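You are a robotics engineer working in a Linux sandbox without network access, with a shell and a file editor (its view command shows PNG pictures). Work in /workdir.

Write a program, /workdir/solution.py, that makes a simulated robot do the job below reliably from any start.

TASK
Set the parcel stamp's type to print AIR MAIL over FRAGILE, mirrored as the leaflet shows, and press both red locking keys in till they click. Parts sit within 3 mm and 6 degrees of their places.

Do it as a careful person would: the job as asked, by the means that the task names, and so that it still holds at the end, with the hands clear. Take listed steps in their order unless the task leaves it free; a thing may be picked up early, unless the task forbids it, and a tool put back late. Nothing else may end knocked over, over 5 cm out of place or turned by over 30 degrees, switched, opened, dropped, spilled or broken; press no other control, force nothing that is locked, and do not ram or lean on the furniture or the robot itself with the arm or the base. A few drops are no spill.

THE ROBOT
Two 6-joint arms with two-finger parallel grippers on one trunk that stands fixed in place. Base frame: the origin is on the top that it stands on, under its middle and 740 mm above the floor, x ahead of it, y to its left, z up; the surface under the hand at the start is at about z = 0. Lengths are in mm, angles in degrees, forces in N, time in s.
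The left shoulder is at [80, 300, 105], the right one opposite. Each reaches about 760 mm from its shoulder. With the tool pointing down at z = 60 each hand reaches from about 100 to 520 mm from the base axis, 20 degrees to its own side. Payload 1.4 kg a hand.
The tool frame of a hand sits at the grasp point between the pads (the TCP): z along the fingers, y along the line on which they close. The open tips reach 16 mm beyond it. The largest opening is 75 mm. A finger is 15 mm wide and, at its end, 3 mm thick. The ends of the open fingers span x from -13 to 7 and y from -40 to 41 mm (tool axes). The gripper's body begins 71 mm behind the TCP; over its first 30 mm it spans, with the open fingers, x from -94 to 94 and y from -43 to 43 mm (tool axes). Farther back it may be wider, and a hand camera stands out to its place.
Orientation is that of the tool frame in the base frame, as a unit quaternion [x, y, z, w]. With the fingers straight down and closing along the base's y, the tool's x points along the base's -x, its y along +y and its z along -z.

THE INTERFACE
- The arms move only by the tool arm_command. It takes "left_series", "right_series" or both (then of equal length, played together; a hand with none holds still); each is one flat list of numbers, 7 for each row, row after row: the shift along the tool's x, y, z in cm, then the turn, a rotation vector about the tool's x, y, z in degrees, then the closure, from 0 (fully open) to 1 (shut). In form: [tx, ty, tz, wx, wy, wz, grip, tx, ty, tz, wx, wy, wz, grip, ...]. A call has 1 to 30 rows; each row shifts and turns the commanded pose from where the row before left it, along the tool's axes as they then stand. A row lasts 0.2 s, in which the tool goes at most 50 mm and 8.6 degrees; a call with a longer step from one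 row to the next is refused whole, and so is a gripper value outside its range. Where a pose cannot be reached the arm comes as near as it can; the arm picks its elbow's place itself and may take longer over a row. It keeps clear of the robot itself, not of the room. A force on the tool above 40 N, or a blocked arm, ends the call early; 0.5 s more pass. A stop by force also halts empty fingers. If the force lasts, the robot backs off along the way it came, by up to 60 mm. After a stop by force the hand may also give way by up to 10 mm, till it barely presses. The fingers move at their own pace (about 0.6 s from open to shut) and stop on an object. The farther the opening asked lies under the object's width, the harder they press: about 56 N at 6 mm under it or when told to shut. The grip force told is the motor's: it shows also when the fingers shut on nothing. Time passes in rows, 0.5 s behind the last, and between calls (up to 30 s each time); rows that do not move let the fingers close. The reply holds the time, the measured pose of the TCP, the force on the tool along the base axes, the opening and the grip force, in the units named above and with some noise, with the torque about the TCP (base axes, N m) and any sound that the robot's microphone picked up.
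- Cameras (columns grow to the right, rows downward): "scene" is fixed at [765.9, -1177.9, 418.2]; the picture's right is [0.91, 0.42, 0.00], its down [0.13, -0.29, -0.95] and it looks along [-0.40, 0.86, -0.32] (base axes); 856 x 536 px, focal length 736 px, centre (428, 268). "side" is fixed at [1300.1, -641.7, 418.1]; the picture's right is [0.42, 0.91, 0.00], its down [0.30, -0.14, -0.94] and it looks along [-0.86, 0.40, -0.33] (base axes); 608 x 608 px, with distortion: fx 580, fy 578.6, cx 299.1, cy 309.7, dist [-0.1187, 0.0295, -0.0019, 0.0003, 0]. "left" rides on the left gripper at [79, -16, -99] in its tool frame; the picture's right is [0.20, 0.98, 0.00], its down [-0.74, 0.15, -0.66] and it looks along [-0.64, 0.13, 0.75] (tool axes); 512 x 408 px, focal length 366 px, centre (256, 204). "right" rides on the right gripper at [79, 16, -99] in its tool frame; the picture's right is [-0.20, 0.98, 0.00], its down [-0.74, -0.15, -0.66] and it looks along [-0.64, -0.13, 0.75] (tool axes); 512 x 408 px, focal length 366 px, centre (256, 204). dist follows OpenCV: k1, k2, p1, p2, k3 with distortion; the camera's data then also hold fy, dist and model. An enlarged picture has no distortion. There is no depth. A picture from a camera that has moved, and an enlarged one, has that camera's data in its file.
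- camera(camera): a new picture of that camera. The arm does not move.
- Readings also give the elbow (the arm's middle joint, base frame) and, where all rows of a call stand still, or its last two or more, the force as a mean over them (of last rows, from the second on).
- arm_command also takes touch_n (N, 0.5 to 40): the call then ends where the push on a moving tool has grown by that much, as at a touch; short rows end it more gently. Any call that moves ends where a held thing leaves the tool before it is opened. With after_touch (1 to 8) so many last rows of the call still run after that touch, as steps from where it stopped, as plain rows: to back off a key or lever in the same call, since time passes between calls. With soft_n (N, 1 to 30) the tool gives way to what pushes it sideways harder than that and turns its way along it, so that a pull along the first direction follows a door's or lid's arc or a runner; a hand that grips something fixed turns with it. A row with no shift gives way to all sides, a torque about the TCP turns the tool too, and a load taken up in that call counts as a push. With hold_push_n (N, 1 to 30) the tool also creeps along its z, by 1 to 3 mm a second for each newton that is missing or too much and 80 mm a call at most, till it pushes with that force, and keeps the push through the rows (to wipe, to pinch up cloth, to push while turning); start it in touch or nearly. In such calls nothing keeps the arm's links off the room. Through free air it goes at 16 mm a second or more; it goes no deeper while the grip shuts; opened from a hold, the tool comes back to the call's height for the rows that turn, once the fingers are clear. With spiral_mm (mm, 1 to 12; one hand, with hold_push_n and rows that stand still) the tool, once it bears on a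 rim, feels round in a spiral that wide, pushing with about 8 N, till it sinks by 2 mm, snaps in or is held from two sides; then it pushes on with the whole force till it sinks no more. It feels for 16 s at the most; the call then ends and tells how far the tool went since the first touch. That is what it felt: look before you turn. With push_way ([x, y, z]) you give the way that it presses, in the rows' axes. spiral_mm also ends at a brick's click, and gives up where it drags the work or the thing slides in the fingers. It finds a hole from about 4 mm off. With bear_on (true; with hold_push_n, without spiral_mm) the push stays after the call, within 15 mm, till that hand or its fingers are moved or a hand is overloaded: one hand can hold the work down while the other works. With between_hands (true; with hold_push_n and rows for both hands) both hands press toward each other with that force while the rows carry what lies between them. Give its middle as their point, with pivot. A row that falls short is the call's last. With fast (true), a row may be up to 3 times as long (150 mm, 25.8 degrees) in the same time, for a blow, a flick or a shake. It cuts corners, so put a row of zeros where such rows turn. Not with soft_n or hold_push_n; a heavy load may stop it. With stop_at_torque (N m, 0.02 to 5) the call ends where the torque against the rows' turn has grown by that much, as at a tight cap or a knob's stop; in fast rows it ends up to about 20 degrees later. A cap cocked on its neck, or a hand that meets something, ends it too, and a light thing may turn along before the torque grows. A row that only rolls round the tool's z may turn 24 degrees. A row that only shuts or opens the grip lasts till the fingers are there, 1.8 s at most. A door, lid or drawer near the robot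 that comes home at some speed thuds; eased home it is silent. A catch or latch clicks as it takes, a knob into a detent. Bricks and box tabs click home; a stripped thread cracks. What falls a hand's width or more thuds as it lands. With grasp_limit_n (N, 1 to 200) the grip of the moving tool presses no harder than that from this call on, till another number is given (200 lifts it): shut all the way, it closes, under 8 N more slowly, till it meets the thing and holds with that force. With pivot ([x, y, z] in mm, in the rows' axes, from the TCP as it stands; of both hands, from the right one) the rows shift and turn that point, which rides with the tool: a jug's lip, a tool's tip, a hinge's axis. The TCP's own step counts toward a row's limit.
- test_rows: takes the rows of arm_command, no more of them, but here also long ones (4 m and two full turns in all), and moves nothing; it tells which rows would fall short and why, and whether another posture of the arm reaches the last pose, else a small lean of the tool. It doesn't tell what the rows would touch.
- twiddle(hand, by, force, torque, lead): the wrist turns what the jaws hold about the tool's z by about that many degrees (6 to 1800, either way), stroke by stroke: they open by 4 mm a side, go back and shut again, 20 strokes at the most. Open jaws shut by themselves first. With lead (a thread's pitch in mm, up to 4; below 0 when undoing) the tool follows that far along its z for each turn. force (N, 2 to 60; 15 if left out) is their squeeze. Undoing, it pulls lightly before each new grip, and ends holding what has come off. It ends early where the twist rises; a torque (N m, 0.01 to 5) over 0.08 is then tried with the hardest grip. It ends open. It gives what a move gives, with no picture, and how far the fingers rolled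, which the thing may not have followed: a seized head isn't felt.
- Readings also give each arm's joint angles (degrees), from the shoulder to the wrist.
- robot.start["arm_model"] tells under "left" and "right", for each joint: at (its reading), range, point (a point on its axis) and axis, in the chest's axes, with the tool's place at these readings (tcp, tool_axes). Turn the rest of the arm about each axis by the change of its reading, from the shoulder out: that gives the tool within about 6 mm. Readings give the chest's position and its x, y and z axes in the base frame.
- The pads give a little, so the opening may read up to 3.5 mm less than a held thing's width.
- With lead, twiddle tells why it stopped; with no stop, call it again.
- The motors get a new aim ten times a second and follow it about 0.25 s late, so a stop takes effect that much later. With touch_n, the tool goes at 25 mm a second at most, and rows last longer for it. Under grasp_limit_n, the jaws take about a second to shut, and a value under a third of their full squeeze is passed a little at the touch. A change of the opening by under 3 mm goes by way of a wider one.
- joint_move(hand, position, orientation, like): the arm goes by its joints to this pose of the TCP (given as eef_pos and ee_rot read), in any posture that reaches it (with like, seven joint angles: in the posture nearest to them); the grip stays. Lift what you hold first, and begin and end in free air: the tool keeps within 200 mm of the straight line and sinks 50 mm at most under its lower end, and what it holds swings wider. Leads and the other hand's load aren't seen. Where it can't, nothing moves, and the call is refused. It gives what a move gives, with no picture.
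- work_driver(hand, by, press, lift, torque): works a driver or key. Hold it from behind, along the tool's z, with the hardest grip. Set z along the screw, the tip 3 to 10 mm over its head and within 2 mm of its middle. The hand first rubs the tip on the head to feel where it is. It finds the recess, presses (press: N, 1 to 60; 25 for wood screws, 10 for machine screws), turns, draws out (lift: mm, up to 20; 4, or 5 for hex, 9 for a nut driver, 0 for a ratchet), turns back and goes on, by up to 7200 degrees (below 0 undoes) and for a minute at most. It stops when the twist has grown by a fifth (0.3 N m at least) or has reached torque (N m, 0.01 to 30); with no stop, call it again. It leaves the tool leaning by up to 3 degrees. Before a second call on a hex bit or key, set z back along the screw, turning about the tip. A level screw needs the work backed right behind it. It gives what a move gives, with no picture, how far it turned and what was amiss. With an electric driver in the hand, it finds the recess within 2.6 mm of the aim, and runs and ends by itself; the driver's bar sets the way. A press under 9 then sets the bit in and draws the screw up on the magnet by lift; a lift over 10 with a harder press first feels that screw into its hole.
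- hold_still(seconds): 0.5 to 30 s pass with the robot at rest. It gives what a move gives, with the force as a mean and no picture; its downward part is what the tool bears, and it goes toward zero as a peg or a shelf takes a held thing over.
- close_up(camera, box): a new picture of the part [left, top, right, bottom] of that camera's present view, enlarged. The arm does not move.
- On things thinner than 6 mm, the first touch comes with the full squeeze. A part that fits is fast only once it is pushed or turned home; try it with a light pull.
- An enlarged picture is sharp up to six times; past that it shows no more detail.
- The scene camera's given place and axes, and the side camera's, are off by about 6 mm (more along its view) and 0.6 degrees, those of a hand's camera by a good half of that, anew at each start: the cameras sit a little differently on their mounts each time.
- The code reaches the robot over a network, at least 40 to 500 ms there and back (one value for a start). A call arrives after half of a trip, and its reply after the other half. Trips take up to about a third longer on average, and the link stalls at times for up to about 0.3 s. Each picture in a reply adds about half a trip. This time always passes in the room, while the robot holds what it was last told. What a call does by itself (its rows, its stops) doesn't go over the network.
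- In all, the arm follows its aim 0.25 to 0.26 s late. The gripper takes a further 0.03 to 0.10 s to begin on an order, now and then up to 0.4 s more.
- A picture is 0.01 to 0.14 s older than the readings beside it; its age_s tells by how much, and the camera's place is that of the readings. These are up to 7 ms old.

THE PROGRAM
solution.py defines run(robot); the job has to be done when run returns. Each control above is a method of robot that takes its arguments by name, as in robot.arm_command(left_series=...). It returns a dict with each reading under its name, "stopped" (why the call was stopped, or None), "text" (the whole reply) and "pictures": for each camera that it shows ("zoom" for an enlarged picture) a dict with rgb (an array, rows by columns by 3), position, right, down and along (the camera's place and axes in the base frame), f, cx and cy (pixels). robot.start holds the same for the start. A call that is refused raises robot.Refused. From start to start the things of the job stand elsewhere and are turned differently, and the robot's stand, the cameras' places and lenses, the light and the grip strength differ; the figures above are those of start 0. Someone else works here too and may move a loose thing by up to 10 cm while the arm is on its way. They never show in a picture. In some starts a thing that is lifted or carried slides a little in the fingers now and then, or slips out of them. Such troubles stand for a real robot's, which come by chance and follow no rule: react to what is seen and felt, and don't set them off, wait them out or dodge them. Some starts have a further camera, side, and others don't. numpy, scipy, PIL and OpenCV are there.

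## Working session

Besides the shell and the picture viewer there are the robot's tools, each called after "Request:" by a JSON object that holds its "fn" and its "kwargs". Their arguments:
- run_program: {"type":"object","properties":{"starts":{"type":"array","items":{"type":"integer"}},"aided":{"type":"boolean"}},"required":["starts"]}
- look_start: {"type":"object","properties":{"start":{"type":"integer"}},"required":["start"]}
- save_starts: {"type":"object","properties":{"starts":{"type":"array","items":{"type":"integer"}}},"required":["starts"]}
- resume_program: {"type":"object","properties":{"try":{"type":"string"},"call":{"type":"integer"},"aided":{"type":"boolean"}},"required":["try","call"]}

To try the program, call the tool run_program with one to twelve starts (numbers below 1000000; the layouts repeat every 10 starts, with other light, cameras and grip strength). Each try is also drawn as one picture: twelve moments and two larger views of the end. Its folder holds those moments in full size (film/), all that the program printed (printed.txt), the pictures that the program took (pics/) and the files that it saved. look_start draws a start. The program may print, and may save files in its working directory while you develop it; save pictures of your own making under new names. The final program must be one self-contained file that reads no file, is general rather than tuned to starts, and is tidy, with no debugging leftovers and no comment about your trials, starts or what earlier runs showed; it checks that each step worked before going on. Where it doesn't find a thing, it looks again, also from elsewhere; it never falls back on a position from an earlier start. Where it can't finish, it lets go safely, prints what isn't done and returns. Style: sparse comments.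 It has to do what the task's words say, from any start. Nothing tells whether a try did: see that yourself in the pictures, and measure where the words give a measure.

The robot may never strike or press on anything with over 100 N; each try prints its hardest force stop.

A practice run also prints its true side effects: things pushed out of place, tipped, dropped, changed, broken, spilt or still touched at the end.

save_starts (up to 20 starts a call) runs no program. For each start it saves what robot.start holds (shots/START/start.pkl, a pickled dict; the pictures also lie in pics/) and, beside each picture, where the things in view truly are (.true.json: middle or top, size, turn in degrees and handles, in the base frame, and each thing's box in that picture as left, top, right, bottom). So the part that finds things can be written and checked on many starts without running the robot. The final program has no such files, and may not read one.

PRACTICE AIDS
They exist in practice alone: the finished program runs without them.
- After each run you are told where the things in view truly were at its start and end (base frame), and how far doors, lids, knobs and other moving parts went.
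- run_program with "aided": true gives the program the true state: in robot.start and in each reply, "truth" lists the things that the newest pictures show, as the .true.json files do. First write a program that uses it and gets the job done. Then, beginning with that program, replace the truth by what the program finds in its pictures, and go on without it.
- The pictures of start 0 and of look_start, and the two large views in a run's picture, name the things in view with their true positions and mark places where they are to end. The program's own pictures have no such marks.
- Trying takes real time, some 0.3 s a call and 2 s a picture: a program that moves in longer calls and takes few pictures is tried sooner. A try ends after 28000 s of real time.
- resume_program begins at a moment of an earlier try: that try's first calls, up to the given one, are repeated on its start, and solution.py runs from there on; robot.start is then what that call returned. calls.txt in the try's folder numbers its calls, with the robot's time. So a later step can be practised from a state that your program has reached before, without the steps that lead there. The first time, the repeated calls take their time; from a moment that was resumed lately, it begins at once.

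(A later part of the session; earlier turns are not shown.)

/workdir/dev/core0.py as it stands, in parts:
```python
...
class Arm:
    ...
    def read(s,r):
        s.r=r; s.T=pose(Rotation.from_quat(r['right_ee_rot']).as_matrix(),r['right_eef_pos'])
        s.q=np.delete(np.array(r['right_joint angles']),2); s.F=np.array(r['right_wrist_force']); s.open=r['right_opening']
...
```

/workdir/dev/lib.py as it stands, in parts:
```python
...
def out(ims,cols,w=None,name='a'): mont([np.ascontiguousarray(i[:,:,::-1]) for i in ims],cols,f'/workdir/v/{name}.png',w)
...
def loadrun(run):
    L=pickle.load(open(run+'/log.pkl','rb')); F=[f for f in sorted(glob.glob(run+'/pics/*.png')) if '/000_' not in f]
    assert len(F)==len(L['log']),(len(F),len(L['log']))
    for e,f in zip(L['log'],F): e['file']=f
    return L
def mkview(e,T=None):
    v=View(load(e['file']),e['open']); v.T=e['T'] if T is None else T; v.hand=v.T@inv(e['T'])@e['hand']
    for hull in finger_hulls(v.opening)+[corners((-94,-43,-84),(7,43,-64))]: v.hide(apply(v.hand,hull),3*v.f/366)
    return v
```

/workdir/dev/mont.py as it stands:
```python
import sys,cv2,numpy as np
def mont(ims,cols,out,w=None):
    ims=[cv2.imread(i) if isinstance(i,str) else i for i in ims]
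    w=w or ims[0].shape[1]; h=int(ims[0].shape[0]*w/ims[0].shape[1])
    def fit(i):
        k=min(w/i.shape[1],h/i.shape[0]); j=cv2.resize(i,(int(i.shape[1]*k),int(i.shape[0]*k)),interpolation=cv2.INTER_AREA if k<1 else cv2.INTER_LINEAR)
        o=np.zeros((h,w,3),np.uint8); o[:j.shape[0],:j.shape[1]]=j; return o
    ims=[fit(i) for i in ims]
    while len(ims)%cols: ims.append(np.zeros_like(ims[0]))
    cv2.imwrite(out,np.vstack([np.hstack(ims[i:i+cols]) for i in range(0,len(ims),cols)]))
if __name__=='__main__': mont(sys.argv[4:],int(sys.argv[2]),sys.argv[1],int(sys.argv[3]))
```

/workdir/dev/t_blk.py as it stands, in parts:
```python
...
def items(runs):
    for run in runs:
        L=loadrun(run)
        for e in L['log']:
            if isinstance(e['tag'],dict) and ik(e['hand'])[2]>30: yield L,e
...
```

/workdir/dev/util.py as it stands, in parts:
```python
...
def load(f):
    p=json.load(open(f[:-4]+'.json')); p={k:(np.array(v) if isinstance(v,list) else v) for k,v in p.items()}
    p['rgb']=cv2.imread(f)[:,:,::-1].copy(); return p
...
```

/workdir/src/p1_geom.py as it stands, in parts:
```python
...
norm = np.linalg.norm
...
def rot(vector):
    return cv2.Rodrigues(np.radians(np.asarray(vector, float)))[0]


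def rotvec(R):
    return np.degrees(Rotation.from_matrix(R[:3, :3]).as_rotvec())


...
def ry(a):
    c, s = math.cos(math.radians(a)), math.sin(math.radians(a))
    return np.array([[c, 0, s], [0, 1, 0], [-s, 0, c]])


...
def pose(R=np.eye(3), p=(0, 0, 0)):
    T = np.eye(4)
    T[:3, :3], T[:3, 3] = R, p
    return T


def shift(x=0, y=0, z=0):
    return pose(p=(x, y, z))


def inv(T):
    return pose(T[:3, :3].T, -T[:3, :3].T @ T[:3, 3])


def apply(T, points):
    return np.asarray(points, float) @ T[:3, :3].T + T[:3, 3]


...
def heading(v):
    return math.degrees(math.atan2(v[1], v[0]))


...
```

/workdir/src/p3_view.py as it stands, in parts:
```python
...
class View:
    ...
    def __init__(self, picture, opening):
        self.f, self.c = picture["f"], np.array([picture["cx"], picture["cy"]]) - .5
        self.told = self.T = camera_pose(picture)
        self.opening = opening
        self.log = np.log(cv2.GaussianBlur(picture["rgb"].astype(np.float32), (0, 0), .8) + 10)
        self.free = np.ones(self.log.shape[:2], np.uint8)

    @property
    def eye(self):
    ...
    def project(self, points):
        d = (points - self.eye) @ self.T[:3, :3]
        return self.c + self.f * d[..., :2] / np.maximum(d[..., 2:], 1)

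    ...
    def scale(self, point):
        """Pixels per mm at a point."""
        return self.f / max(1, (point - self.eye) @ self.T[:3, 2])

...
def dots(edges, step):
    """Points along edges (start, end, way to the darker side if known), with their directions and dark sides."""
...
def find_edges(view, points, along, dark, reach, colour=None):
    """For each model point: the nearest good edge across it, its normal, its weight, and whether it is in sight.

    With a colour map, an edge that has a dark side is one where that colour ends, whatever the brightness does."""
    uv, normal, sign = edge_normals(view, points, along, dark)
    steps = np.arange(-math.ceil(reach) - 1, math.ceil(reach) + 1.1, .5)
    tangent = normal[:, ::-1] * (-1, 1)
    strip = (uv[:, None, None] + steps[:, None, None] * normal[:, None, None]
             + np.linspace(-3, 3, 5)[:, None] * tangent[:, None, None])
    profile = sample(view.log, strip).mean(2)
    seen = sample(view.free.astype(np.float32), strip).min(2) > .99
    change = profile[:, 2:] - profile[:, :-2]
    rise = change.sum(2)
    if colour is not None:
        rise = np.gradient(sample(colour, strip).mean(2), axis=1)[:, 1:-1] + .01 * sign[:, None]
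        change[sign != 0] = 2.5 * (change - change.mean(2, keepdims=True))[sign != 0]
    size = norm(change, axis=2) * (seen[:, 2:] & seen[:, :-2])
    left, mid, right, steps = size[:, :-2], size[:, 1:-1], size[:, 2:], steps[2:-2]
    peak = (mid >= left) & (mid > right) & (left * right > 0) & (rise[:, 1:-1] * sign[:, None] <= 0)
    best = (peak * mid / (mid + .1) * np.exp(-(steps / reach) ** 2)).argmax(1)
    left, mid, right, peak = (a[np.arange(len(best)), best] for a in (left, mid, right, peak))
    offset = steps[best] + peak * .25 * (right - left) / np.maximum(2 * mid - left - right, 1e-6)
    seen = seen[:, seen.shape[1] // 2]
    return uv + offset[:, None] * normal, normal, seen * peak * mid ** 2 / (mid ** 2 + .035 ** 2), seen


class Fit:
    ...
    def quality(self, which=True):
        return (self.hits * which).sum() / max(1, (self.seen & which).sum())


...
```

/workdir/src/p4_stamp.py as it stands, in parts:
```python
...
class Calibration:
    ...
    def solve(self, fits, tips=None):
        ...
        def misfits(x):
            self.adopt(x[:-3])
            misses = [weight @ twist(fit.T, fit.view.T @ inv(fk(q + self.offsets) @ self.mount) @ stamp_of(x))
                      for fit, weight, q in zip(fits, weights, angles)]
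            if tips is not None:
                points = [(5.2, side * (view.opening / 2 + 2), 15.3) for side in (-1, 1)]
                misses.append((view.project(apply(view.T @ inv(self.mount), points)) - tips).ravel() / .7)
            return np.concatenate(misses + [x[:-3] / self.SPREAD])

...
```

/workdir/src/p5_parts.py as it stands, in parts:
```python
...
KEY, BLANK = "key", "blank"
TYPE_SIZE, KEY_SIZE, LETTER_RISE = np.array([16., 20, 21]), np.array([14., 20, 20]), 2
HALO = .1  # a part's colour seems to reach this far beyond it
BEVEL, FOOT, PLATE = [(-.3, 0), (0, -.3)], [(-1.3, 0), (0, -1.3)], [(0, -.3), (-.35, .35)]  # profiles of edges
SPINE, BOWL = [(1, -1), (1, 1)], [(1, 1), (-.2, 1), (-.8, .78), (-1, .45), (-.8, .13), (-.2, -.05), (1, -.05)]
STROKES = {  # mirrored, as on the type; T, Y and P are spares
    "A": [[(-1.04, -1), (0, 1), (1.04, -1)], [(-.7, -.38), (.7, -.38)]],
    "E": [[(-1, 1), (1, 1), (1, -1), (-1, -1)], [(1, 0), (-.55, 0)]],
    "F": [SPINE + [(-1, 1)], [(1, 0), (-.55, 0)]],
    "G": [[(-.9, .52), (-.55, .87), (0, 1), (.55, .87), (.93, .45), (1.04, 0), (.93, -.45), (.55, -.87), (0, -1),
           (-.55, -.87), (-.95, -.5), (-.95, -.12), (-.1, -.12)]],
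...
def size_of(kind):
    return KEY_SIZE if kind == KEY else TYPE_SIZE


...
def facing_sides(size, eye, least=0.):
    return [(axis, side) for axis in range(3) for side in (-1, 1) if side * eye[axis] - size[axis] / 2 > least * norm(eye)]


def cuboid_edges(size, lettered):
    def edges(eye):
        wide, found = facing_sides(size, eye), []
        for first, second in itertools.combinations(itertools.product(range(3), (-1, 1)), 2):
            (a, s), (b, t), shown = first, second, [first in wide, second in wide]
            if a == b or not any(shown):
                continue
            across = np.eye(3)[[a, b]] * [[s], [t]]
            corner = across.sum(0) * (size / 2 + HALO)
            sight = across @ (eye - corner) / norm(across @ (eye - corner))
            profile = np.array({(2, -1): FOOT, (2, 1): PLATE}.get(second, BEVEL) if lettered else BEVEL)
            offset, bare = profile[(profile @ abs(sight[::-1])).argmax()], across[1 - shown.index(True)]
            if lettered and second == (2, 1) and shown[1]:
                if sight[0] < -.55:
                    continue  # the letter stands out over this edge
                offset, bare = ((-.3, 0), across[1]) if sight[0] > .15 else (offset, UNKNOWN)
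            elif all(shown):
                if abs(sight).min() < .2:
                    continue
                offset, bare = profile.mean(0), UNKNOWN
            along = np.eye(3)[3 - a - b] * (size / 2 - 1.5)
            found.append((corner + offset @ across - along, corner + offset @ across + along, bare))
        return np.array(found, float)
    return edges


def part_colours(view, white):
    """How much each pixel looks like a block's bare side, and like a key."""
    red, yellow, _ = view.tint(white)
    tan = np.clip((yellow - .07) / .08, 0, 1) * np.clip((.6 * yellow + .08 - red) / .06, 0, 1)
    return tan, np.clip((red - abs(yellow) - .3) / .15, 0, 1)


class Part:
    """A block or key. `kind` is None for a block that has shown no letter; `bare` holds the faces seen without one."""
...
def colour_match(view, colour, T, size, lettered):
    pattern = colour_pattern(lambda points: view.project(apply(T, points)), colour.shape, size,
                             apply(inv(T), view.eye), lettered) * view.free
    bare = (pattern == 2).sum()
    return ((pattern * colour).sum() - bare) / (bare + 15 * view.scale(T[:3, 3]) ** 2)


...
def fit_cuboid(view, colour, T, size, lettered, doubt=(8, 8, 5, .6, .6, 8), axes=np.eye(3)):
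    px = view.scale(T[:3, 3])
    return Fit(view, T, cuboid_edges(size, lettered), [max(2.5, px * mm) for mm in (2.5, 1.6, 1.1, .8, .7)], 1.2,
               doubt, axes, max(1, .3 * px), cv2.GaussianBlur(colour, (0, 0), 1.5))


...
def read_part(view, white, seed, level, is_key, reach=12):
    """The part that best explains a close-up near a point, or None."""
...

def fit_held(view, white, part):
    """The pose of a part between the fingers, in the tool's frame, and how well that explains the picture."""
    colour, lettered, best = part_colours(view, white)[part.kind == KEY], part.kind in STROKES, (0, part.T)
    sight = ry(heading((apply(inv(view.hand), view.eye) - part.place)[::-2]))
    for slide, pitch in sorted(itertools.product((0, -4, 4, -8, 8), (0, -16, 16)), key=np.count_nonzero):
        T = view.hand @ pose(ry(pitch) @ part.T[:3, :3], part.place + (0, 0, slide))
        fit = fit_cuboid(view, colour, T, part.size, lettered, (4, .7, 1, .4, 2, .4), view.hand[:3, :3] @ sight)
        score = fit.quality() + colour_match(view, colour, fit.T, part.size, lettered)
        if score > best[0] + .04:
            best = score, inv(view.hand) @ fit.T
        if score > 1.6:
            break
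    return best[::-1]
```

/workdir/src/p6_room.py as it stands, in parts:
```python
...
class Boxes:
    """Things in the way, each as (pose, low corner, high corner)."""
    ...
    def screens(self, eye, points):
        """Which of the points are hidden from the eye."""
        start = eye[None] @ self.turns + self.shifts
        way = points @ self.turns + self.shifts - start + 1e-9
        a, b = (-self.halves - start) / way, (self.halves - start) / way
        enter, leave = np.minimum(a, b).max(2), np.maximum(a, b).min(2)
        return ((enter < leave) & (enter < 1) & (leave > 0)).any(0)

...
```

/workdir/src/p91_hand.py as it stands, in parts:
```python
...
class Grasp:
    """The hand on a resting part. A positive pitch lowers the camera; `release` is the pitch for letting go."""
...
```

```bash
cd /workdir/dev; export OMP_NUM_THREADS=1; cat util.py t_read.py t_blk.py; python3 - <<'E'
import pickle
L=pickle.load(open('layouts.pkl','rb'))
print(type(L))
for k in (L if isinstance(L,dict) else range(len(L))):
    x=L[k]
    if k==0 or k==10: print(str(x)[:600])
E
```

```text
import json,cv2,numpy as np,glob,pickle
np.set_printoptions(precision=2,suppress=True,linewidth=160)
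def load(f):
    p=json.load(open(f[:-4]+'.json')); p={k:(np.array(v) if isinstance(v,list) else v) for k,v in p.items()}
    p['rgb']=cv2.imread(f)[:,:,::-1].copy(); return p
def ray(p,uv):
    d=p['along']+p['right']*(uv[0]-p['cx'])/p['f']+p['down']*(uv[1]-p['cy'])/p['f']; return d/np.linalg.norm(d)
def tri(obs):
    A=np.zeros((3,3));b=np.zeros(3)
    for p,uv in obs:
        d=ray(p,uv); M=np.eye(3)-np.outer(d,d); A+=M; b+=M@p['position']
    return np.linalg.solve(A,b)
def onz(p,uv,z):
    d=ray(p,uv); return p['position']+d*(z-p['position'][2])/d[2]
def save(f,rgb): cv2.imwrite('/workdir/v/'+f,np.ascontiguousarray(rgb[:,:,::-1]) if rgb.ndim==3 else rgb)
def undist(p):
    if 'dist' not in p: return p
    K=np.array([[p['f'],0,p['cx']-.5],[0,p['fy'],p['cy']-.5],[0,0,1]]); K2=K.copy(); K2[1,1]=p['f']
    q={k:v for k,v in p.items() if k!='dist'}; q['rgb']=cv2.undistort(p['rgb'],K,np.array(p['dist']),None,K2); return q
def dataset(run):
    L=[e for e in pickle.load(open(run+'/log.pkl','rb')) if e[0]=='pic']
    F=[f for f in sorted(glob.glob(run+'/pics/*.png')) if '/000_' not in f]
    assert len(L)==len(F),(len(L),len(F))
    return [dict(tag=e[1],T=e[3],q=e[4],open=e[5],truth=e[7],file=f,pic=load(f)) for e,f in zip(L,F)]
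from lib import *
from t_blk import items
for L,e in items(sorted(glob.glob('../runs/012_start2?'))):
    t=e['tag']; v=mkview(e); key='key' in t['name']
    if key: continue
    col=part_colours(v,L['white'])[key]; t0=time.time()
    m=(col>.5).astype(np.uint8); n,lab,st,ce=cv2.connectedComponentsWithStats(m); ce=ce[1:][st[1:,4]>300]; uv=ce[norm(ce-v.project(np.array(t['centre'])),axis=1).argmin()]
    seed=v.on_level(uv,10); R=[]; size=size_of(None)
    for T,let in rough_poses(v,col,seed,0,key,14):
        f=fit_cuboid(v,T,size); R.append((f.quality()+colour_match(v,col,f.T,size,let),f.quality(),let,f.T))
    R.sort(key=lambda r:-r[0]); sc,q,let,T=R[0]; t1=time.time()
    l,U,b,m=read_letter(v,T); eye=apply(inv(T),v.eye)
    print(t['name'][:9],t['tilt'],f'{sc:.2f}',let,l,f'{b:.2f} {m:.2f}',round(wrap(heading(U[:,0])-t['yaw'])),f'cos {eye[2]/norm(eye):.2f} {t1-t0:.1f} {time.time()-t1:.2f}')
from lib import *
def items(runs):
    for run in runs:
        L=loadrun(run)
        for e in L['log']:
            if isinstance(e['tag'],dict) and ik(e['hand'])[2]>30: yield L,e
if __name__=='__main__':
  ims=[]; faces=[]
  for L,e in items(sorted(glob.glob('../runs/012_start2?'))):
    t=e['tag']; v=mkview(e); key='key' in t['name']; col=part_colours(v,L['white'])[key]; t0=time.time()
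    m=(col>.5).astype(np.uint8); n,lab,st,ce=cv2.connectedComponentsWithStats(m); ce=ce[1:][st[1:,4]>300]; uv=ce[norm(ce-v.project(np.array(t['centre'])),axis=1).argmin()]
    seed=v.on_level(uv,10); R=[]; size=size_of(KEY if key else None)
    for T,let in rough_poses(v,col,seed,0,key,14):
        f=fit_cuboid(v,T,size); R.append((f.quality()+colour_match(v,col,f.T,size,let),f.quality(),let,f.T))
    R.sort(key=lambda r:-r[0]); sc,q,let,T=R[0]; up=abs(T[2,:3]).argmax()
    print(t['name'][:9],t['tilt'],f'{v.scale(seed):.1f}',len(R),[f"{r[0]:.2f}{'xyz'[abs(r[3][2,:3]).argmax()]}{'L'*r[2]}" for r in R[:4]],f'q{q:.2f}',(T[:3,3]-t['centre']+(0,0,1.5*('letter' in t['name'] and t['tilt']==0))).round(1),round(wrap(heading(T[:,0])-t['yaw'],180)),round(math.degrees(math.acos(abs(T[2,up]))),1),f'{time.time()-t0:.1f}s')
    im=np.clip(rgb(v)*(150/np.exp(L['white'])),0,255).astype(np.uint8); show(v,T,cuboid_edges(size)(apply(inv(T),v.eye)),im=im)
    c=np.clip(v.project(T[:3,3]),110,[402,298]).astype(int); ims.append(im[c[1]-110:c[1]+110,c[0]-110:c[0]+110])
    if let:
        if abs(wrap(heading(T[:,0])-t['yaw']))>90: T=T@pose(rz(180))
        faces.append((t['name'][7],face_picture(v,T)))
  out(ims,8); pickle.dump(faces,open('/tmp/faces.pkl','wb'))
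<class 'dict'>
[{'name': 'letter a type block', 'centre': [100.0, -38.0, 12.0], 'size': [16.0, 20.0, 23.0], 'yaw': -82.0, 'tilt': 0, 'foot_top_z': [0.0, 23.0]}, {'name': 'letter a type block', 'centre': [325.0, 181.0, 12.0], 'size': [16.0, 20.0, 23.0], 'yaw': 74.0, 'tilt': 0, 'foot_top_z': [0.0, 23.0]}, {'name': 'letter a type block', 'centre': [253.0, -107.0, 21.0], 'size': [16.0, 20.0, 23.0], 'yaw': -69.0, 'tilt': 11, 'foot_top_z': [8.0, 35.0]}, {'name': 'letter i type block', 'centre': [236.0, -297.0, 12.0], 'size': [16.0, 20.0, 23.0], 'yaw': 5.0, 'tilt': 0, 'foot_top_z': [0.0, 23.0]}, {'name': 'letter i 
```

```bash
cd /workdir/dev; export OMP_NUM_THREADS=1; python3 - <<'E'
import pickle,numpy as np
L=pickle.load(open('layouts.pkl','rb'))
for k,x in L.items():
    print(k,len(x),[(t['name'].replace('letter ','').replace(' type block','').replace('locking ',''),t['tilt'],int(t['centre'][2])) for t in x if t.get('tilt',0)>3 and 'centre' in t], 'far',[(t['name'].replace('letter ','').replace(' type block','').replace('locking ',''),int(np.hypot(t['centre'][0]-60,t['centre'][1]+300))) for t in x if 'centre' in t and np.hypot(t['centre'][0]-60,t['centre'][1]+300)>600])
E
cat > t_foot.py <<'E'
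from lib import *
from t_blk import items
ims=[]
for L,e in items(sorted(glob.glob('../runs/012_start2?'))):
    t=e['tag']
    if not ('key' in t['name'] or 'blank' in t['name']): continue
    v=mkview(e); key='key' in t['name']; col=part_colours(v,L['white'])[key]
    m=(col>.5).astype(np.uint8); n,lab,st,ce=cv2.connectedComponentsWithStats(m); ce=ce[1:][st[1:,4]>300]; uv=ce[norm(ce-v.project(np.array(t['centre'])),axis=1).argmin()]
    s=v.scale(np.array(t['centre'])); r=int(19*s); c=np.clip(uv,r,[512-r,408-r]).astype(int)
    im=np.clip((load(e['file'])['rgb']*(1./np.exp(L['white'])))**.7*170,0,255).astype(np.uint8)
    im=cv2.resize(im[c[1]-r:c[1]+r,c[0]-r:c[0]+r],(300,300),interpolation=cv2.INTER_CUBIC); cv2.putText(im,f'{s:.1f}',(4,20),0,.6,(0,0,255),2); ims.append(im)
print(len(ims)); out(ims[:15],5)
E
python3 t_foot.py
```

```text
0 17 [('a', 11, 21)] far [('r', 676), ('key', 710)]
1 16 [] far [('l', 659)]
2 16 [] far [('r', 736)]
3 17 [] far [('r', 654)]
4 16 [] far [('blank', 725), ('key', 699)]
5 16 [('m', 90, 8), ('l', 90, 8), ('g', 90, 10)] far [('blank', 687), ('l', 655)]
6 16 [('i', 90, 8), ('r', 8, 21)] far [('l', 638)]
7 16 [('e', 90, 10), ('key', 90, 10)] far [('key', 640)]
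8 16 [('f', 90, 10)] far []
9 16 [] far []
6
```

View /workdir/v/a.png

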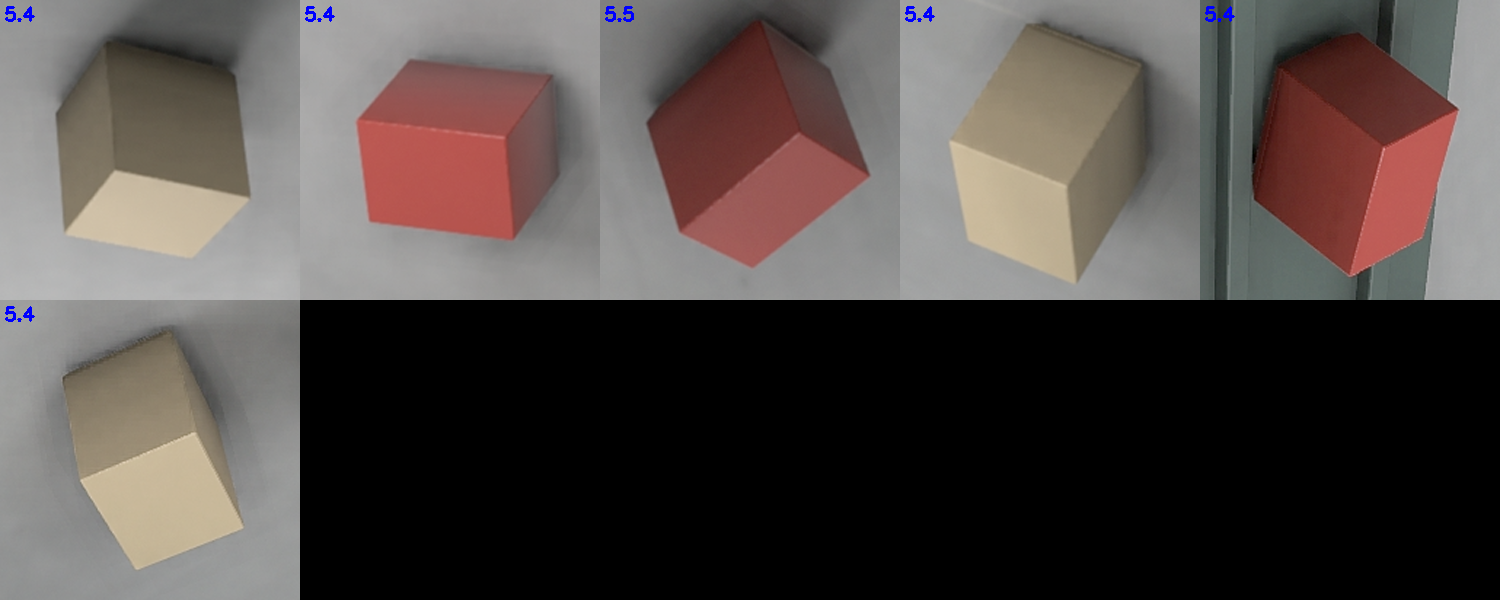

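```bash
cd /workdir/dev; export OMP_NUM_THREADS=1; cat t_hold.py; python3 - <<'E'
from lib import *
L=loadrun('../runs/015_start0'); E=L['log']
print([(i,round(e['open']),e['file'][-13:]) for i,e in enumerate(E) if e['open']<25])
ims=[]
for i,e in enumerate(E):
    if e['open']<25 and 'zoom' in e['file']:
        im=(255*(load(e['file'])['rgb']/255.)**.6).astype(np.uint8); ims.append(cv2.resize(im[70:350,116:396],(700,700),interpolation=cv2.INTER_CUBIC))
out([ims[0],ims[2]],2)
E
```

```text
from lib import *
L=loadrun('../runs/015_start0'); ims=[]
for i,g in ((77,[97,-37,15]),(79,[97,-36,14]),(80,None),(82,[123,12,12]),(84,[124,12,13]),(85,None),(87,None),(88,None)):
    e=L['log'][i-1]; v=mkview(e)
    if g: p=read_part(v,L['white'],np.array(g,float),3,0); T=p.T; q=p.score
    else:
        hold=pose(rot([170.6,-.1,-57.1]),[2,0,17]) if i==80 else pose(rot([0.64,-168,0.43]),[0,0,17])
        T,q=fit_held(v,L['white'],Part('A',hold)); T=v.hand@T
    print(i,T[:3,3],(inv(v.hand)@T)[:3,3],rotvec(T),q)
    k=52*v.scale(T[:3,3]); k=600/k
    raw=load(e['file'])['rgb']; im=cv2.resize(np.clip((raw/170.)**.7*255,0,255).astype(np.uint8),None,fx=k,fy=k,interpolation=cv2.INTER_CUBIC)
    P=apply(T,dots(cuboid_edges(TYPE_SIZE,True)(apply(inv(T),v.eye)),2)[0])
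    for u in (v.project(P)+.5)*k-.5: cv2.circle(im,tuple(u.round().astype(int)),1,(0,255,0),-1)
    c=((v.project(T[:3,3])+.5)*k).astype(int); ims.append(im[max(0,c[1]-190):c[1]+190,c[0]-190:c[0]+190])
out(ims,4,380)
[(79, 19, '/163_zoom.png'), (80, 19, '/165_zoom.png'), (84, 19, '/182_zoom.png'), (85, 19, '188_right.png'), (86, 19, '/189_zoom.png'), (87, 19, '/190_zoom.png')]
```

View /workdir/v/a.png

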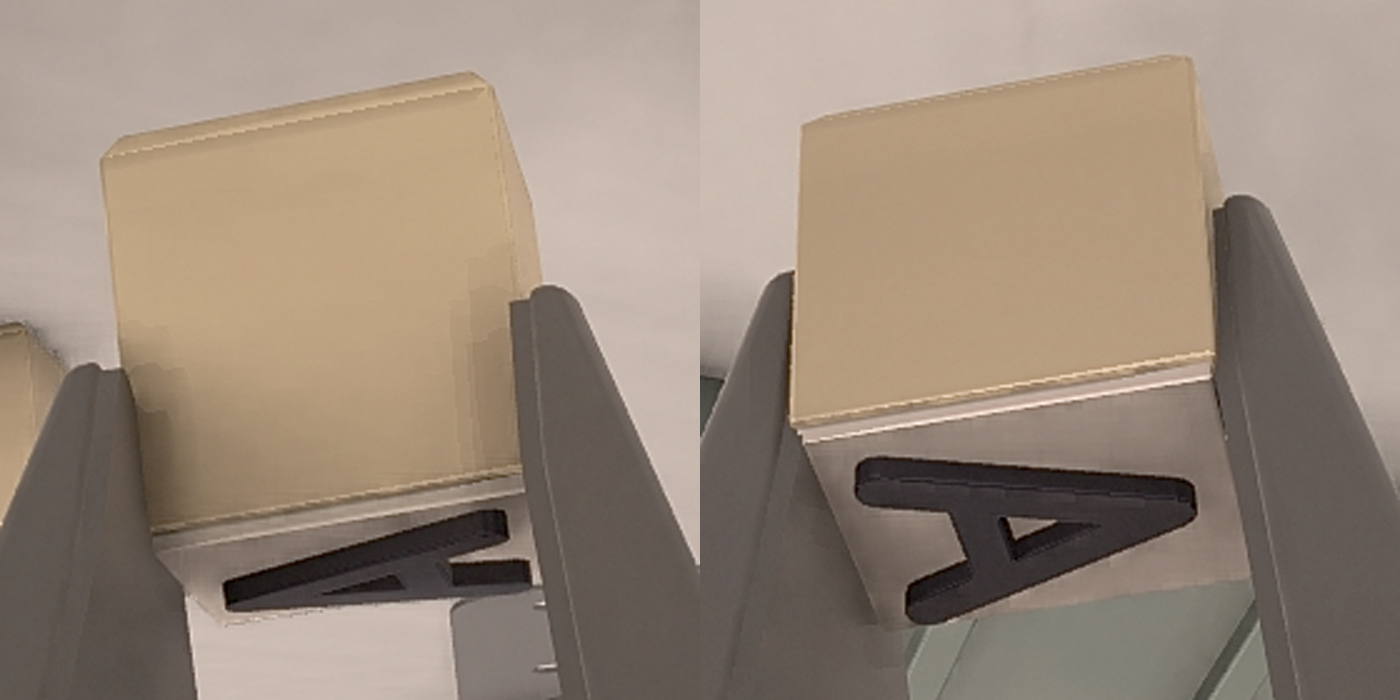

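```bash
cd /workdir/dev; export OMP_NUM_THREADS=1; cat > t_key4.py <<'E'
from lib import *
L=loadrun('../runs/015_start0'); E=L['log']
V=[mkview(E[79]),mkview(E[84])]
def P(cw,ch,Ht,pt,ins):
    a,b=8,10; c=10.5
    return dict(sl=(a,-b,c-ch),sr=(a,b,c-ch),fl=(a-cw,cw-b,c),fr=(a-cw,b-cw,c),tl=(a,-b,c-Ht),tr=(a,b,c-Ht),pl=(a-ins,ins-b,c-Ht-pt),pr=(a-ins,b-ins,c-Ht-pt),pf=(ins-a,ins-b,c-Ht-pt),sf=(-a,b,c-ch))
O=[dict(sl=(101,160),sr=(492,87),fl=(123,137),fr=(472,72),tl=(152,532),pl=(157,550),pf=(224,625),sf=(535,210)),
   dict(sl=(104,125),sr=(492,58),fl=(122,116),fr=(473,55),tl=(91,424),tr=(514,358),pl=(104,443),pr=(513,379),pf=(181,627))]
def res(x):
    r=[]
    for k,(v,o) in enumerate(zip(V,O)):
        T=v.hand@pose(rot(x[6*k:6*k+3]),x[6*k+3:6*k+6]); p=P(*x[12:])
        r+=[v.project(apply(T,p[n]))-((np.array(u)+.5)/2.5-.5+(116,70)) for n,u in o.items()]
    return np.concatenate(r)
r=least_squares(res,[0,30,0,0,0,16,0,10,0,0,0,16,1.2,1.2,20.5,.8,.3]); print(r.x[:6],r.x[6:12],r.x[12:],r.fun)
for i,hold in ((79,pose(rot([170.6,-.1,-57.1]),[2,0,17])),(84,pose(rot([0.64,-168,0.43]),[0,0,17]))):
    T,q=fit_held(mkview(E[i]),L['white'],Part('A',hold)); print(T[:3,3],q)
E
python3 t_key4.py
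```

```text
[ 0.14 35.94 -0.33 -1.93 -0.55 26.08] [-0.74 13.14  0.56 -0.16 -0.8  16.65] [ 0.91  1.45 21.17  0.88  0.35] [ 1.41  0.76  0.65 -0.6   0.2   0.95  0.82 -0.73 -2.15  0.06  0.1  -0.03  0.57  0.04 -1.65 -0.46 -0.93  0.06 -0.68  0.29  0.91 -0.47  0.18  0.01  0.74 -0.02  0.96  0.17
 -0.89 -0.37 -0.73  0.06  0.45  0.26]
[ 2.31 -0.19 18.37] 1.6317706840284774
[-0.04 -0.69 16.56] 1.7783138423668863
```

```bash
cd /workdir/dev; export OMP_NUM_THREADS=1; cat >> t_key4.py <<'E'
ims=[]
for k,(i,hold) in enumerate(((79,pose(rot([170.6,-.1,-57.1]),[2,0,17])),(84,pose(rot([0.64,-168,0.43]),[0,0,17])))):
    v=mkview(E[i]); T,q=fit_held(v,L['white'],Part('A',hold)); print(v.f,rotvec(T))
    im=(255*(load(E[i]['file'])['rgb']/255.)**.6).astype(np.uint8); im=cv2.resize(im,None,fx=2.5,fy=2.5,interpolation=cv2.INTER_CUBIC)
    Tw=v.hand@T
    for u in (v.project(apply(Tw,dots(cuboid_edges(TYPE_SIZE,True)(apply(inv(Tw),v.eye)),1)[0]))+.5)*2.5-.5: cv2.circle(im,tuple(u.round().astype(int)),1,(0,255,0),-1)
    T2=v.hand@pose(rot(r.x[6*k:6*k+3]),r.x[6*k+3:6*k+6])
    for u in (v.project(apply(T2,list(P(*r.x[12:]).values())))+.5)*2.5-.5: cv2.circle(im,tuple(u.round().astype(int)),2,(255,0,0),-1)
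    ims.append(im[175:875,290:990])
out(ims,2)
E
python3 t_key4.py | tail -2
```

```text
1138.2 [172.96  -0.2  -49.47]
1103.5 [   0.62 -166.28    0.39]
```

View /workdir/v/a.png

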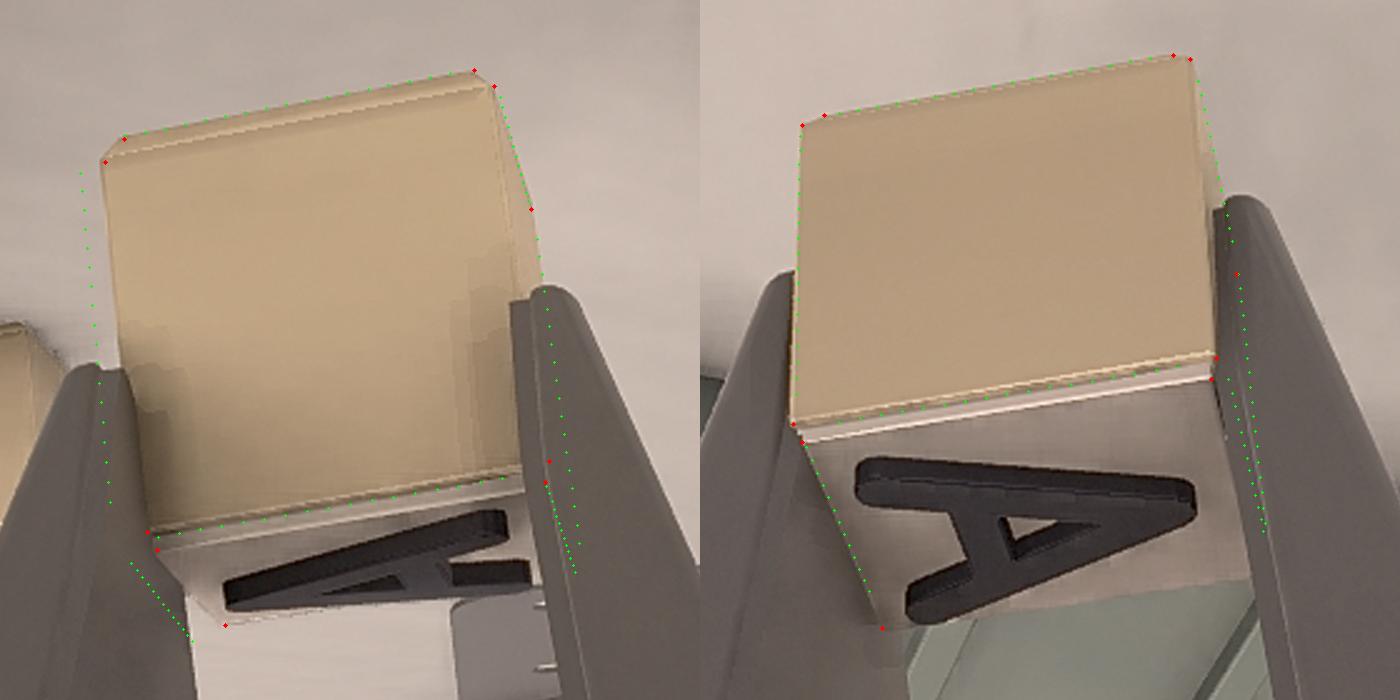

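```bash
cd /workdir/src; python3 - <<'E'
import re
s=open('p5_parts.py').read()
s=s.replace('''BEVEL, FOOT, PLATE = [(-.3, 0), (0, -.3)], [(-1.3, 0), (0, -1.3)], [(0, -.3), (-.35, .35)]  # profiles of edges
''','''BEVEL, PLATE = [(-.3, 0), (0, -.3)], [(0, -.3), (-.35, .35)]  # profiles of edges
TYPE_FOOT, KEY_FOOT = [(-1, 0), (0, -1.5)], [(-1.4, 0), (0, -2.3)]
''')
s=s.replace('''def cuboid_edges(size, lettered):
    def edges(eye):
        wide, found = facing_sides(size, eye), []
''','''def foot_of(size):
    return KEY_FOOT if size is KEY_SIZE else TYPE_FOOT


def cuboid_edges(size, lettered):
    profiles = {(2, -1): foot_of(size), (2, 1): PLATE if lettered else BEVEL}

    def edges(eye):
        wide, found = facing_sides(size, eye, .08), []
''')
s=s.replace('''            profile = np.array({(2, -1): FOOT, (2, 1): PLATE}.get(second, BEVEL) if lettered else BEVEL)
            offset, bare = profile[(profile @ abs(sight[::-1])).argmax()], across[1 - shown.index(True)]
''','''            profile = np.array(profiles.get(second, BEVEL))
            outward = sight[::-1] * np.where(shown, -1, 1)
            offset, bare = profile[(profile @ outward).argmax()], across[1 - shown.index(True)]
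''')
s=s.replace('''                if abs(sight).min() < .2:
                    continue
''','''                if abs(sight).min() < .2 or second == (2, -1):
                    continue
''')
s=s[:s.index('def fit_held')]+'''def fit_held(view, white, part):
    """The pose of a part between the fingers, in the tool's frame, and how well that explains the picture."""
    colour, lettered, best = part_colours(view, white)[part.kind == KEY], part.kind in STROKES, (0, part.T)
    sight = ry(heading((apply(inv(view.hand), view.eye) - part.place)[::-2]))
    clear = copy.copy(view)
    clear.free = np.ones_like(view.free)
    clear.screen = Boxes([(view.hand @ shift(y=side * (view.opening / 2 + 5)), (-33, -5.3, -60), (7.3, 5.3, 17))
                          for side in (-1, 1)])
    for slide, pitch in sorted(itertools.product((0, -4, 4, -8, 8), (0, -16, 16)), key=np.count_nonzero):
        T = view.hand @ pose(ry(pitch) @ part.T[:3, :3], part.place + (0, 0, slide))
        fit = fit_cuboid(clear, colour, T, part.size, lettered, (4, 1, 4, .3, 3, .3), view.hand[:3, :3] @ sight)
        score = fit.quality() + colour_match(view, colour, fit.T, part.size, lettered)
        if score > best[0] + .02:
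            best = score, inv(view.hand) @ fit.T
    return best[::-1]
'''
open('p5_parts.py','w').write(s)
s=open('p3_view.py').read()
s=s.replace('''        self.free = np.ones(self.log.shape[:2], np.uint8)
''','''        self.free = np.ones(self.log.shape[:2], np.uint8)
        self.screen = None  # boxes that may stand before what is fitted
''')
s=s.replace('''    seen = seen[:, seen.shape[1] // 2]
''','''    seen = seen[:, seen.shape[1] // 2]
    if view.screen:
        seen = seen & ~view.screen.screens(view.eye, points)
''')
open('p3_view.py','w').write(s)
E
cd ../dev; export OMP_NUM_THREADS=1; cat > t_hold.py <<'E'
from lib import *
ims=[]
def pic(e,v,T,size,let):
    k=600/(52*v.scale(T[:3,3]))
    raw=load(e['file'])['rgb']; im=cv2.resize(np.clip((raw/190.)**.6*255,0,255).astype(np.uint8),None,fx=k,fy=k,interpolation=cv2.INTER_CUBIC)
    P=apply(T,dots(cuboid_edges(size,let)(apply(inv(T),v.eye)),2)[0])
    for u in (v.project(P)+.5)*k-.5: cv2.circle(im,tuple(u.round().astype(int)),1,(0,255,0),-1)
    c=((v.project(T[:3,3])+.5)*k).astype(int); ims.append(im[max(0,c[1]-190):c[1]+190,c[0]-190:c[0]+190])
g=Grasp(Part(KEY,shift(0,0,10)),np.array([0,1.,0]),12,0,1.6)
for run,kind,todo in (('015','A',((77,[97,-37,15]),(79,[97,-36,14]),(80,None),(82,[123,12,12]),(84,[124,12,13]),(85,None),(87,None),(88,None))),('018','A',((1,None),)),('018',KEY,((3,[513,-349,10]),(5,[513,-349,10]),(7,[513,-349,10]),(8,None),(9,None)))):
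  L=loadrun(f'../runs/{run}_start0')
  for i,s in todo:
    e=L['log'][i-1]; v=mkview(e); t0=time.time()
    if s: p=read_part(v,L['white'],np.array(s,float),3,kind==KEY); T=p.T; q=p.score
    else:
        hold=g.hold() if kind==KEY else pose(rot([170.6,-.1,-57.1]),[2,0,17]) if i==80 else pose(rot([0.64,-168,0.43]),[0,0,17])
        T,q=fit_held(v,L['white'],Part(kind,hold)); T=v.hand@T
    print(run,i,T[:3,3],(inv(v.hand)@T)[:3,3],rotvec(inv(v.hand)@T),round(q,2),round(time.time()-t0,2)); pic(e,v,T,size_of(kind),kind!=KEY)
out(ims,5,300)
E
python3 t_hold.py
```

```text
015 77 [ 96.8  -34.7   12.82] [12.12  0.   65.02] [-170.57   -2.17   57.33] 1.95 1.95
015 79 [ 97.21 -34.3   12.51] [ 3.34 -2.71 37.86] [   4.23 -142.03   -1.28] 1.59 2.34
015 80 [ 97.9  -51.76  56.74] [-0.7  -0.33 23.74] [171.34  -0.08 -54.78] 1.77 0.73
015 82 [121.69  12.6   12.89] [-4.28 -0.54 65.61] [   0.81 -167.23    0.4 ] 1.84 1.59
015 84 [122.59  12.71  13.37] [-1.5   0.97 27.16] [  -0.1  -167.5     0.73] 1.9 1.89
015 85 [116.15  15.26  60.18] [ 1.26 -0.28 14.12] [   0.64 -167.91    0.51] 1.67 0.96
015 87 [ 441.02 -280.32   93.73] [ 3.04  0.06 11.11] [   0.68 -169.16    0.57] 1.61 1.01
015 88 [ 441.55 -281.16   92.56] [ 2.3  -0.13 12.43] [   0.68 -168.7     0.56] 1.56 1.01
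018 1 [ 439.51 -280.12   93.9 ] [ 3.37  0.26 12.22] [   0.75 -168.16    0.56] 1.61 0.84
018 3 [ 509.88 -348.56    9.1 ] [ 0.55 -6.65 69.69] [-179.18    0.32   16.79] 1.76 0.74
018 5 [ 509.87 -348.23    9.86] [ 4.25 -0.31 55.73] [179.16   0.25 -16.32] 1.8 0.63
018 7 [ 509.56 -348.21   10.08] [ 0.39 -0.47 27.36] [179.06  -0.11 -17.05] 1.79 0.61
018 8 [ 504.69 -347.89   58.8 ] [ 1.28 -0.78  9.55] [   0.21 -169.73    0.12] 1.83 1.02
018 9 [ 323.99 -217.83   99.33] [ 0.62 -0.92 10.41] [   0.21 -168.61    0.13] 1.83 0.83
```

View /workdir/v/a.png

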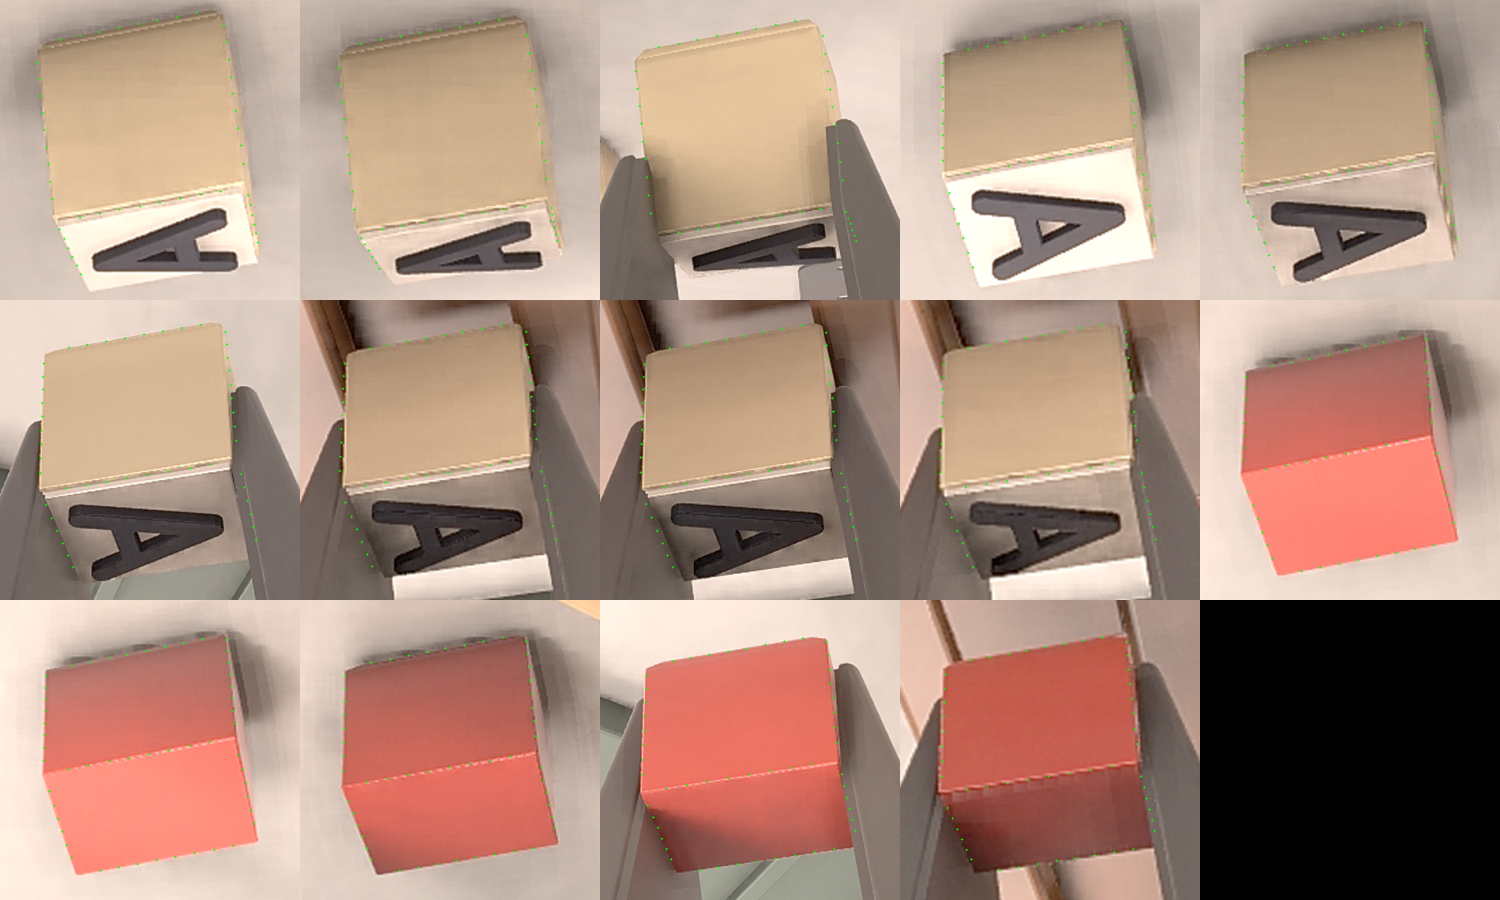

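```bash
cd /workdir/src; python3 - <<'E'
s=open('p5_parts.py').read()
s=s.replace('''        wide, found = facing_sides(size, eye, .08), []
''','''        wide, found = facing_sides(size, eye, .08 if size is KEY_SIZE else 0), []  # a key's gloss hides grazed faces
''')
s=s.replace('''    sight = ry(heading((apply(inv(view.hand), view.eye) - part.place)[::-2]))
''','''    axes = view.hand[:3, :3] @ ry(heading(-view.hand[2, 2::-2]))  # z the way in which it may have slid
''')
s=s.replace('''        T = view.hand @ pose(ry(pitch) @ part.T[:3, :3], part.place + (0, 0, slide))
        fit = fit_cuboid(clear, colour, T, part.size, lettered, (4, 1, 4, .3, 3, .3), view.hand[:3, :3] @ sight)
''','''        T = shift(*slide * axes[:, 2]) @ view.hand @ pose(ry(pitch) @ part.T[:3, :3], part.place * (1, 0, 1))
        fit = fit_cuboid(clear, colour, T, part.size, lettered, (.8, .5, 5, .3, 2, .3), axes)
''')
s=s.replace('''            best = score, inv(view.hand) @ fit.T
    return best[::-1]''','''            best = score, inv(view.hand) @ fit.T
        if score > 1.65:
            break
    return best[::-1]''')
open('p5_parts.py','w').write(s)
s=open('p4_stamp.py').read()
s=s.replace("(5.2, side * (view.opening / 2 + 2), 15.3)","(5.2, .8 + side * (view.opening / 2 + 2), 15.3)")
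open('p4_stamp.py','w').write(s)
E
cd ../dev; export OMP_NUM_THREADS=1; sed -i 's/e=L\[.log.\]\[i-1\]; v=mkview(e);/e=L["log"][i-1]; v=mkview(e); v.hand=v.hand@shift(y=-.8);/; s/\[2,0,17\]/[-1.5,0,26]/; s/hold=g.hold() if/hold=pose(g.hold()[:3,:3],(1,0,10.5)) if/' t_hold.py; python3 t_hold.py; echo; sed 's/\[0,0,17\]/[0,0,13]/; s/\[-1.5,0,26\]/[1,0,22]/; s/(1,0,10.5)/(-2,0,15)/' t_hold.py > /tmp/t.py; cp /tmp/t.py t_tmp.py; python3 t_tmp.py | grep -E "015 (80|85|87|88)|018 (1|8|9) "
```

```text
015 77 [ 96.75 -34.35  12.6 ] [11.98  0.8  65.41] [169.85   1.14 -57.25] 2.07 3.43
015 79 [ 96.89 -35.03  12.88] [ 3.65 -1.5  37.15] [   0.87 -142.45    0.77] 1.73 2.75
015 80 [ 98.07 -49.93  55.88] [-1.6   0.14 25.53] [170.47  -0.15 -57.3 ] 1.87 0.05
015 82 [122.11  12.28  12.2 ] [-4.64  0.12 66.4 ] [   1.28 -167.13    0.85] 1.97 1.76
015 84 [122.6   12.66  13.34] [-1.53  1.73 27.19] [   0.77 -167.51    0.63] 1.93 1.57
015 85 [117.49  14.15  58.37] [-0.    0.08 16.24] [   0.64 -166.96    0.45] 1.78 0.07
015 87 [ 442.83 -283.45   89.7 ] [ 0.3   0.02 15.71] [   0.66 -167.05    0.47] 1.67 0.07
015 88 [ 442.86 -283.38   89.68] [ 0.34  0.09 15.72] [   0.67 -167.21    0.5 ] 1.63 0.85
018 1 [ 441.25 -283.59   89.6 ] [ 0.48 -0.06 17.12] [   0.69 -166.      0.48] 1.6 0.71
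018 3 [ 509.88 -348.56    9.1 ] [ 0.55 -5.85 69.69] [-179.18    0.32   16.79] 1.76 0.53
018 5 [ 509.87 -348.23    9.86] [ 4.25  0.49 55.73] [179.16   0.25 -16.32] 1.8 0.53
018 7 [ 509.56 -348.21   10.08] [ 0.39  0.33 27.36] [179.06  -0.11 -17.05] 1.79 0.63
018 8 [ 504.83 -347.93   58.67] [ 1.17 -0.01  9.71] [   0.22 -169.65    0.14] 1.84 0.06
018 9 [ 323.92 -217.76   99.42] [ 0.7  -0.11 10.3 ] [   0.19 -168.63    0.14] 1.83 0.06

015 80 [ 98.14 -53.47  57.52] [ 0.18  0.4  22.07] [171.97  -0.1  -52.73] 1.7 0.07
015 85 [117.03  14.48  58.97] [ 0.41  0.18 15.54] [   0.65 -167.29    0.45] 1.75 0.08
015 87 [ 442.46 -282.79   90.55] [ 0.88  0.2  14.73] [   0.66 -167.5     0.51] 1.67 0.06
015 88 [ 442.52 -282.84   90.4 ] [ 0.82  0.21 14.9 ] [   0.67 -167.58    0.53] 1.63 0.88
018 1 [ 440.93 -282.99   90.36] [ 0.99  0.12 16.26] [   0.69 -166.39    0.49] 1.6 0.72
018 8 [ 507.41 -348.22   56.37] [-0.9  -0.16 12.49] [  -0.01 -167.77   -0.01] 1.78 0.35
018 9 [ 324.95 -219.07   97.71] [-0.67 -0.27 12.25] [   0.1  -168.01    0.07] 1.79 0.14
```

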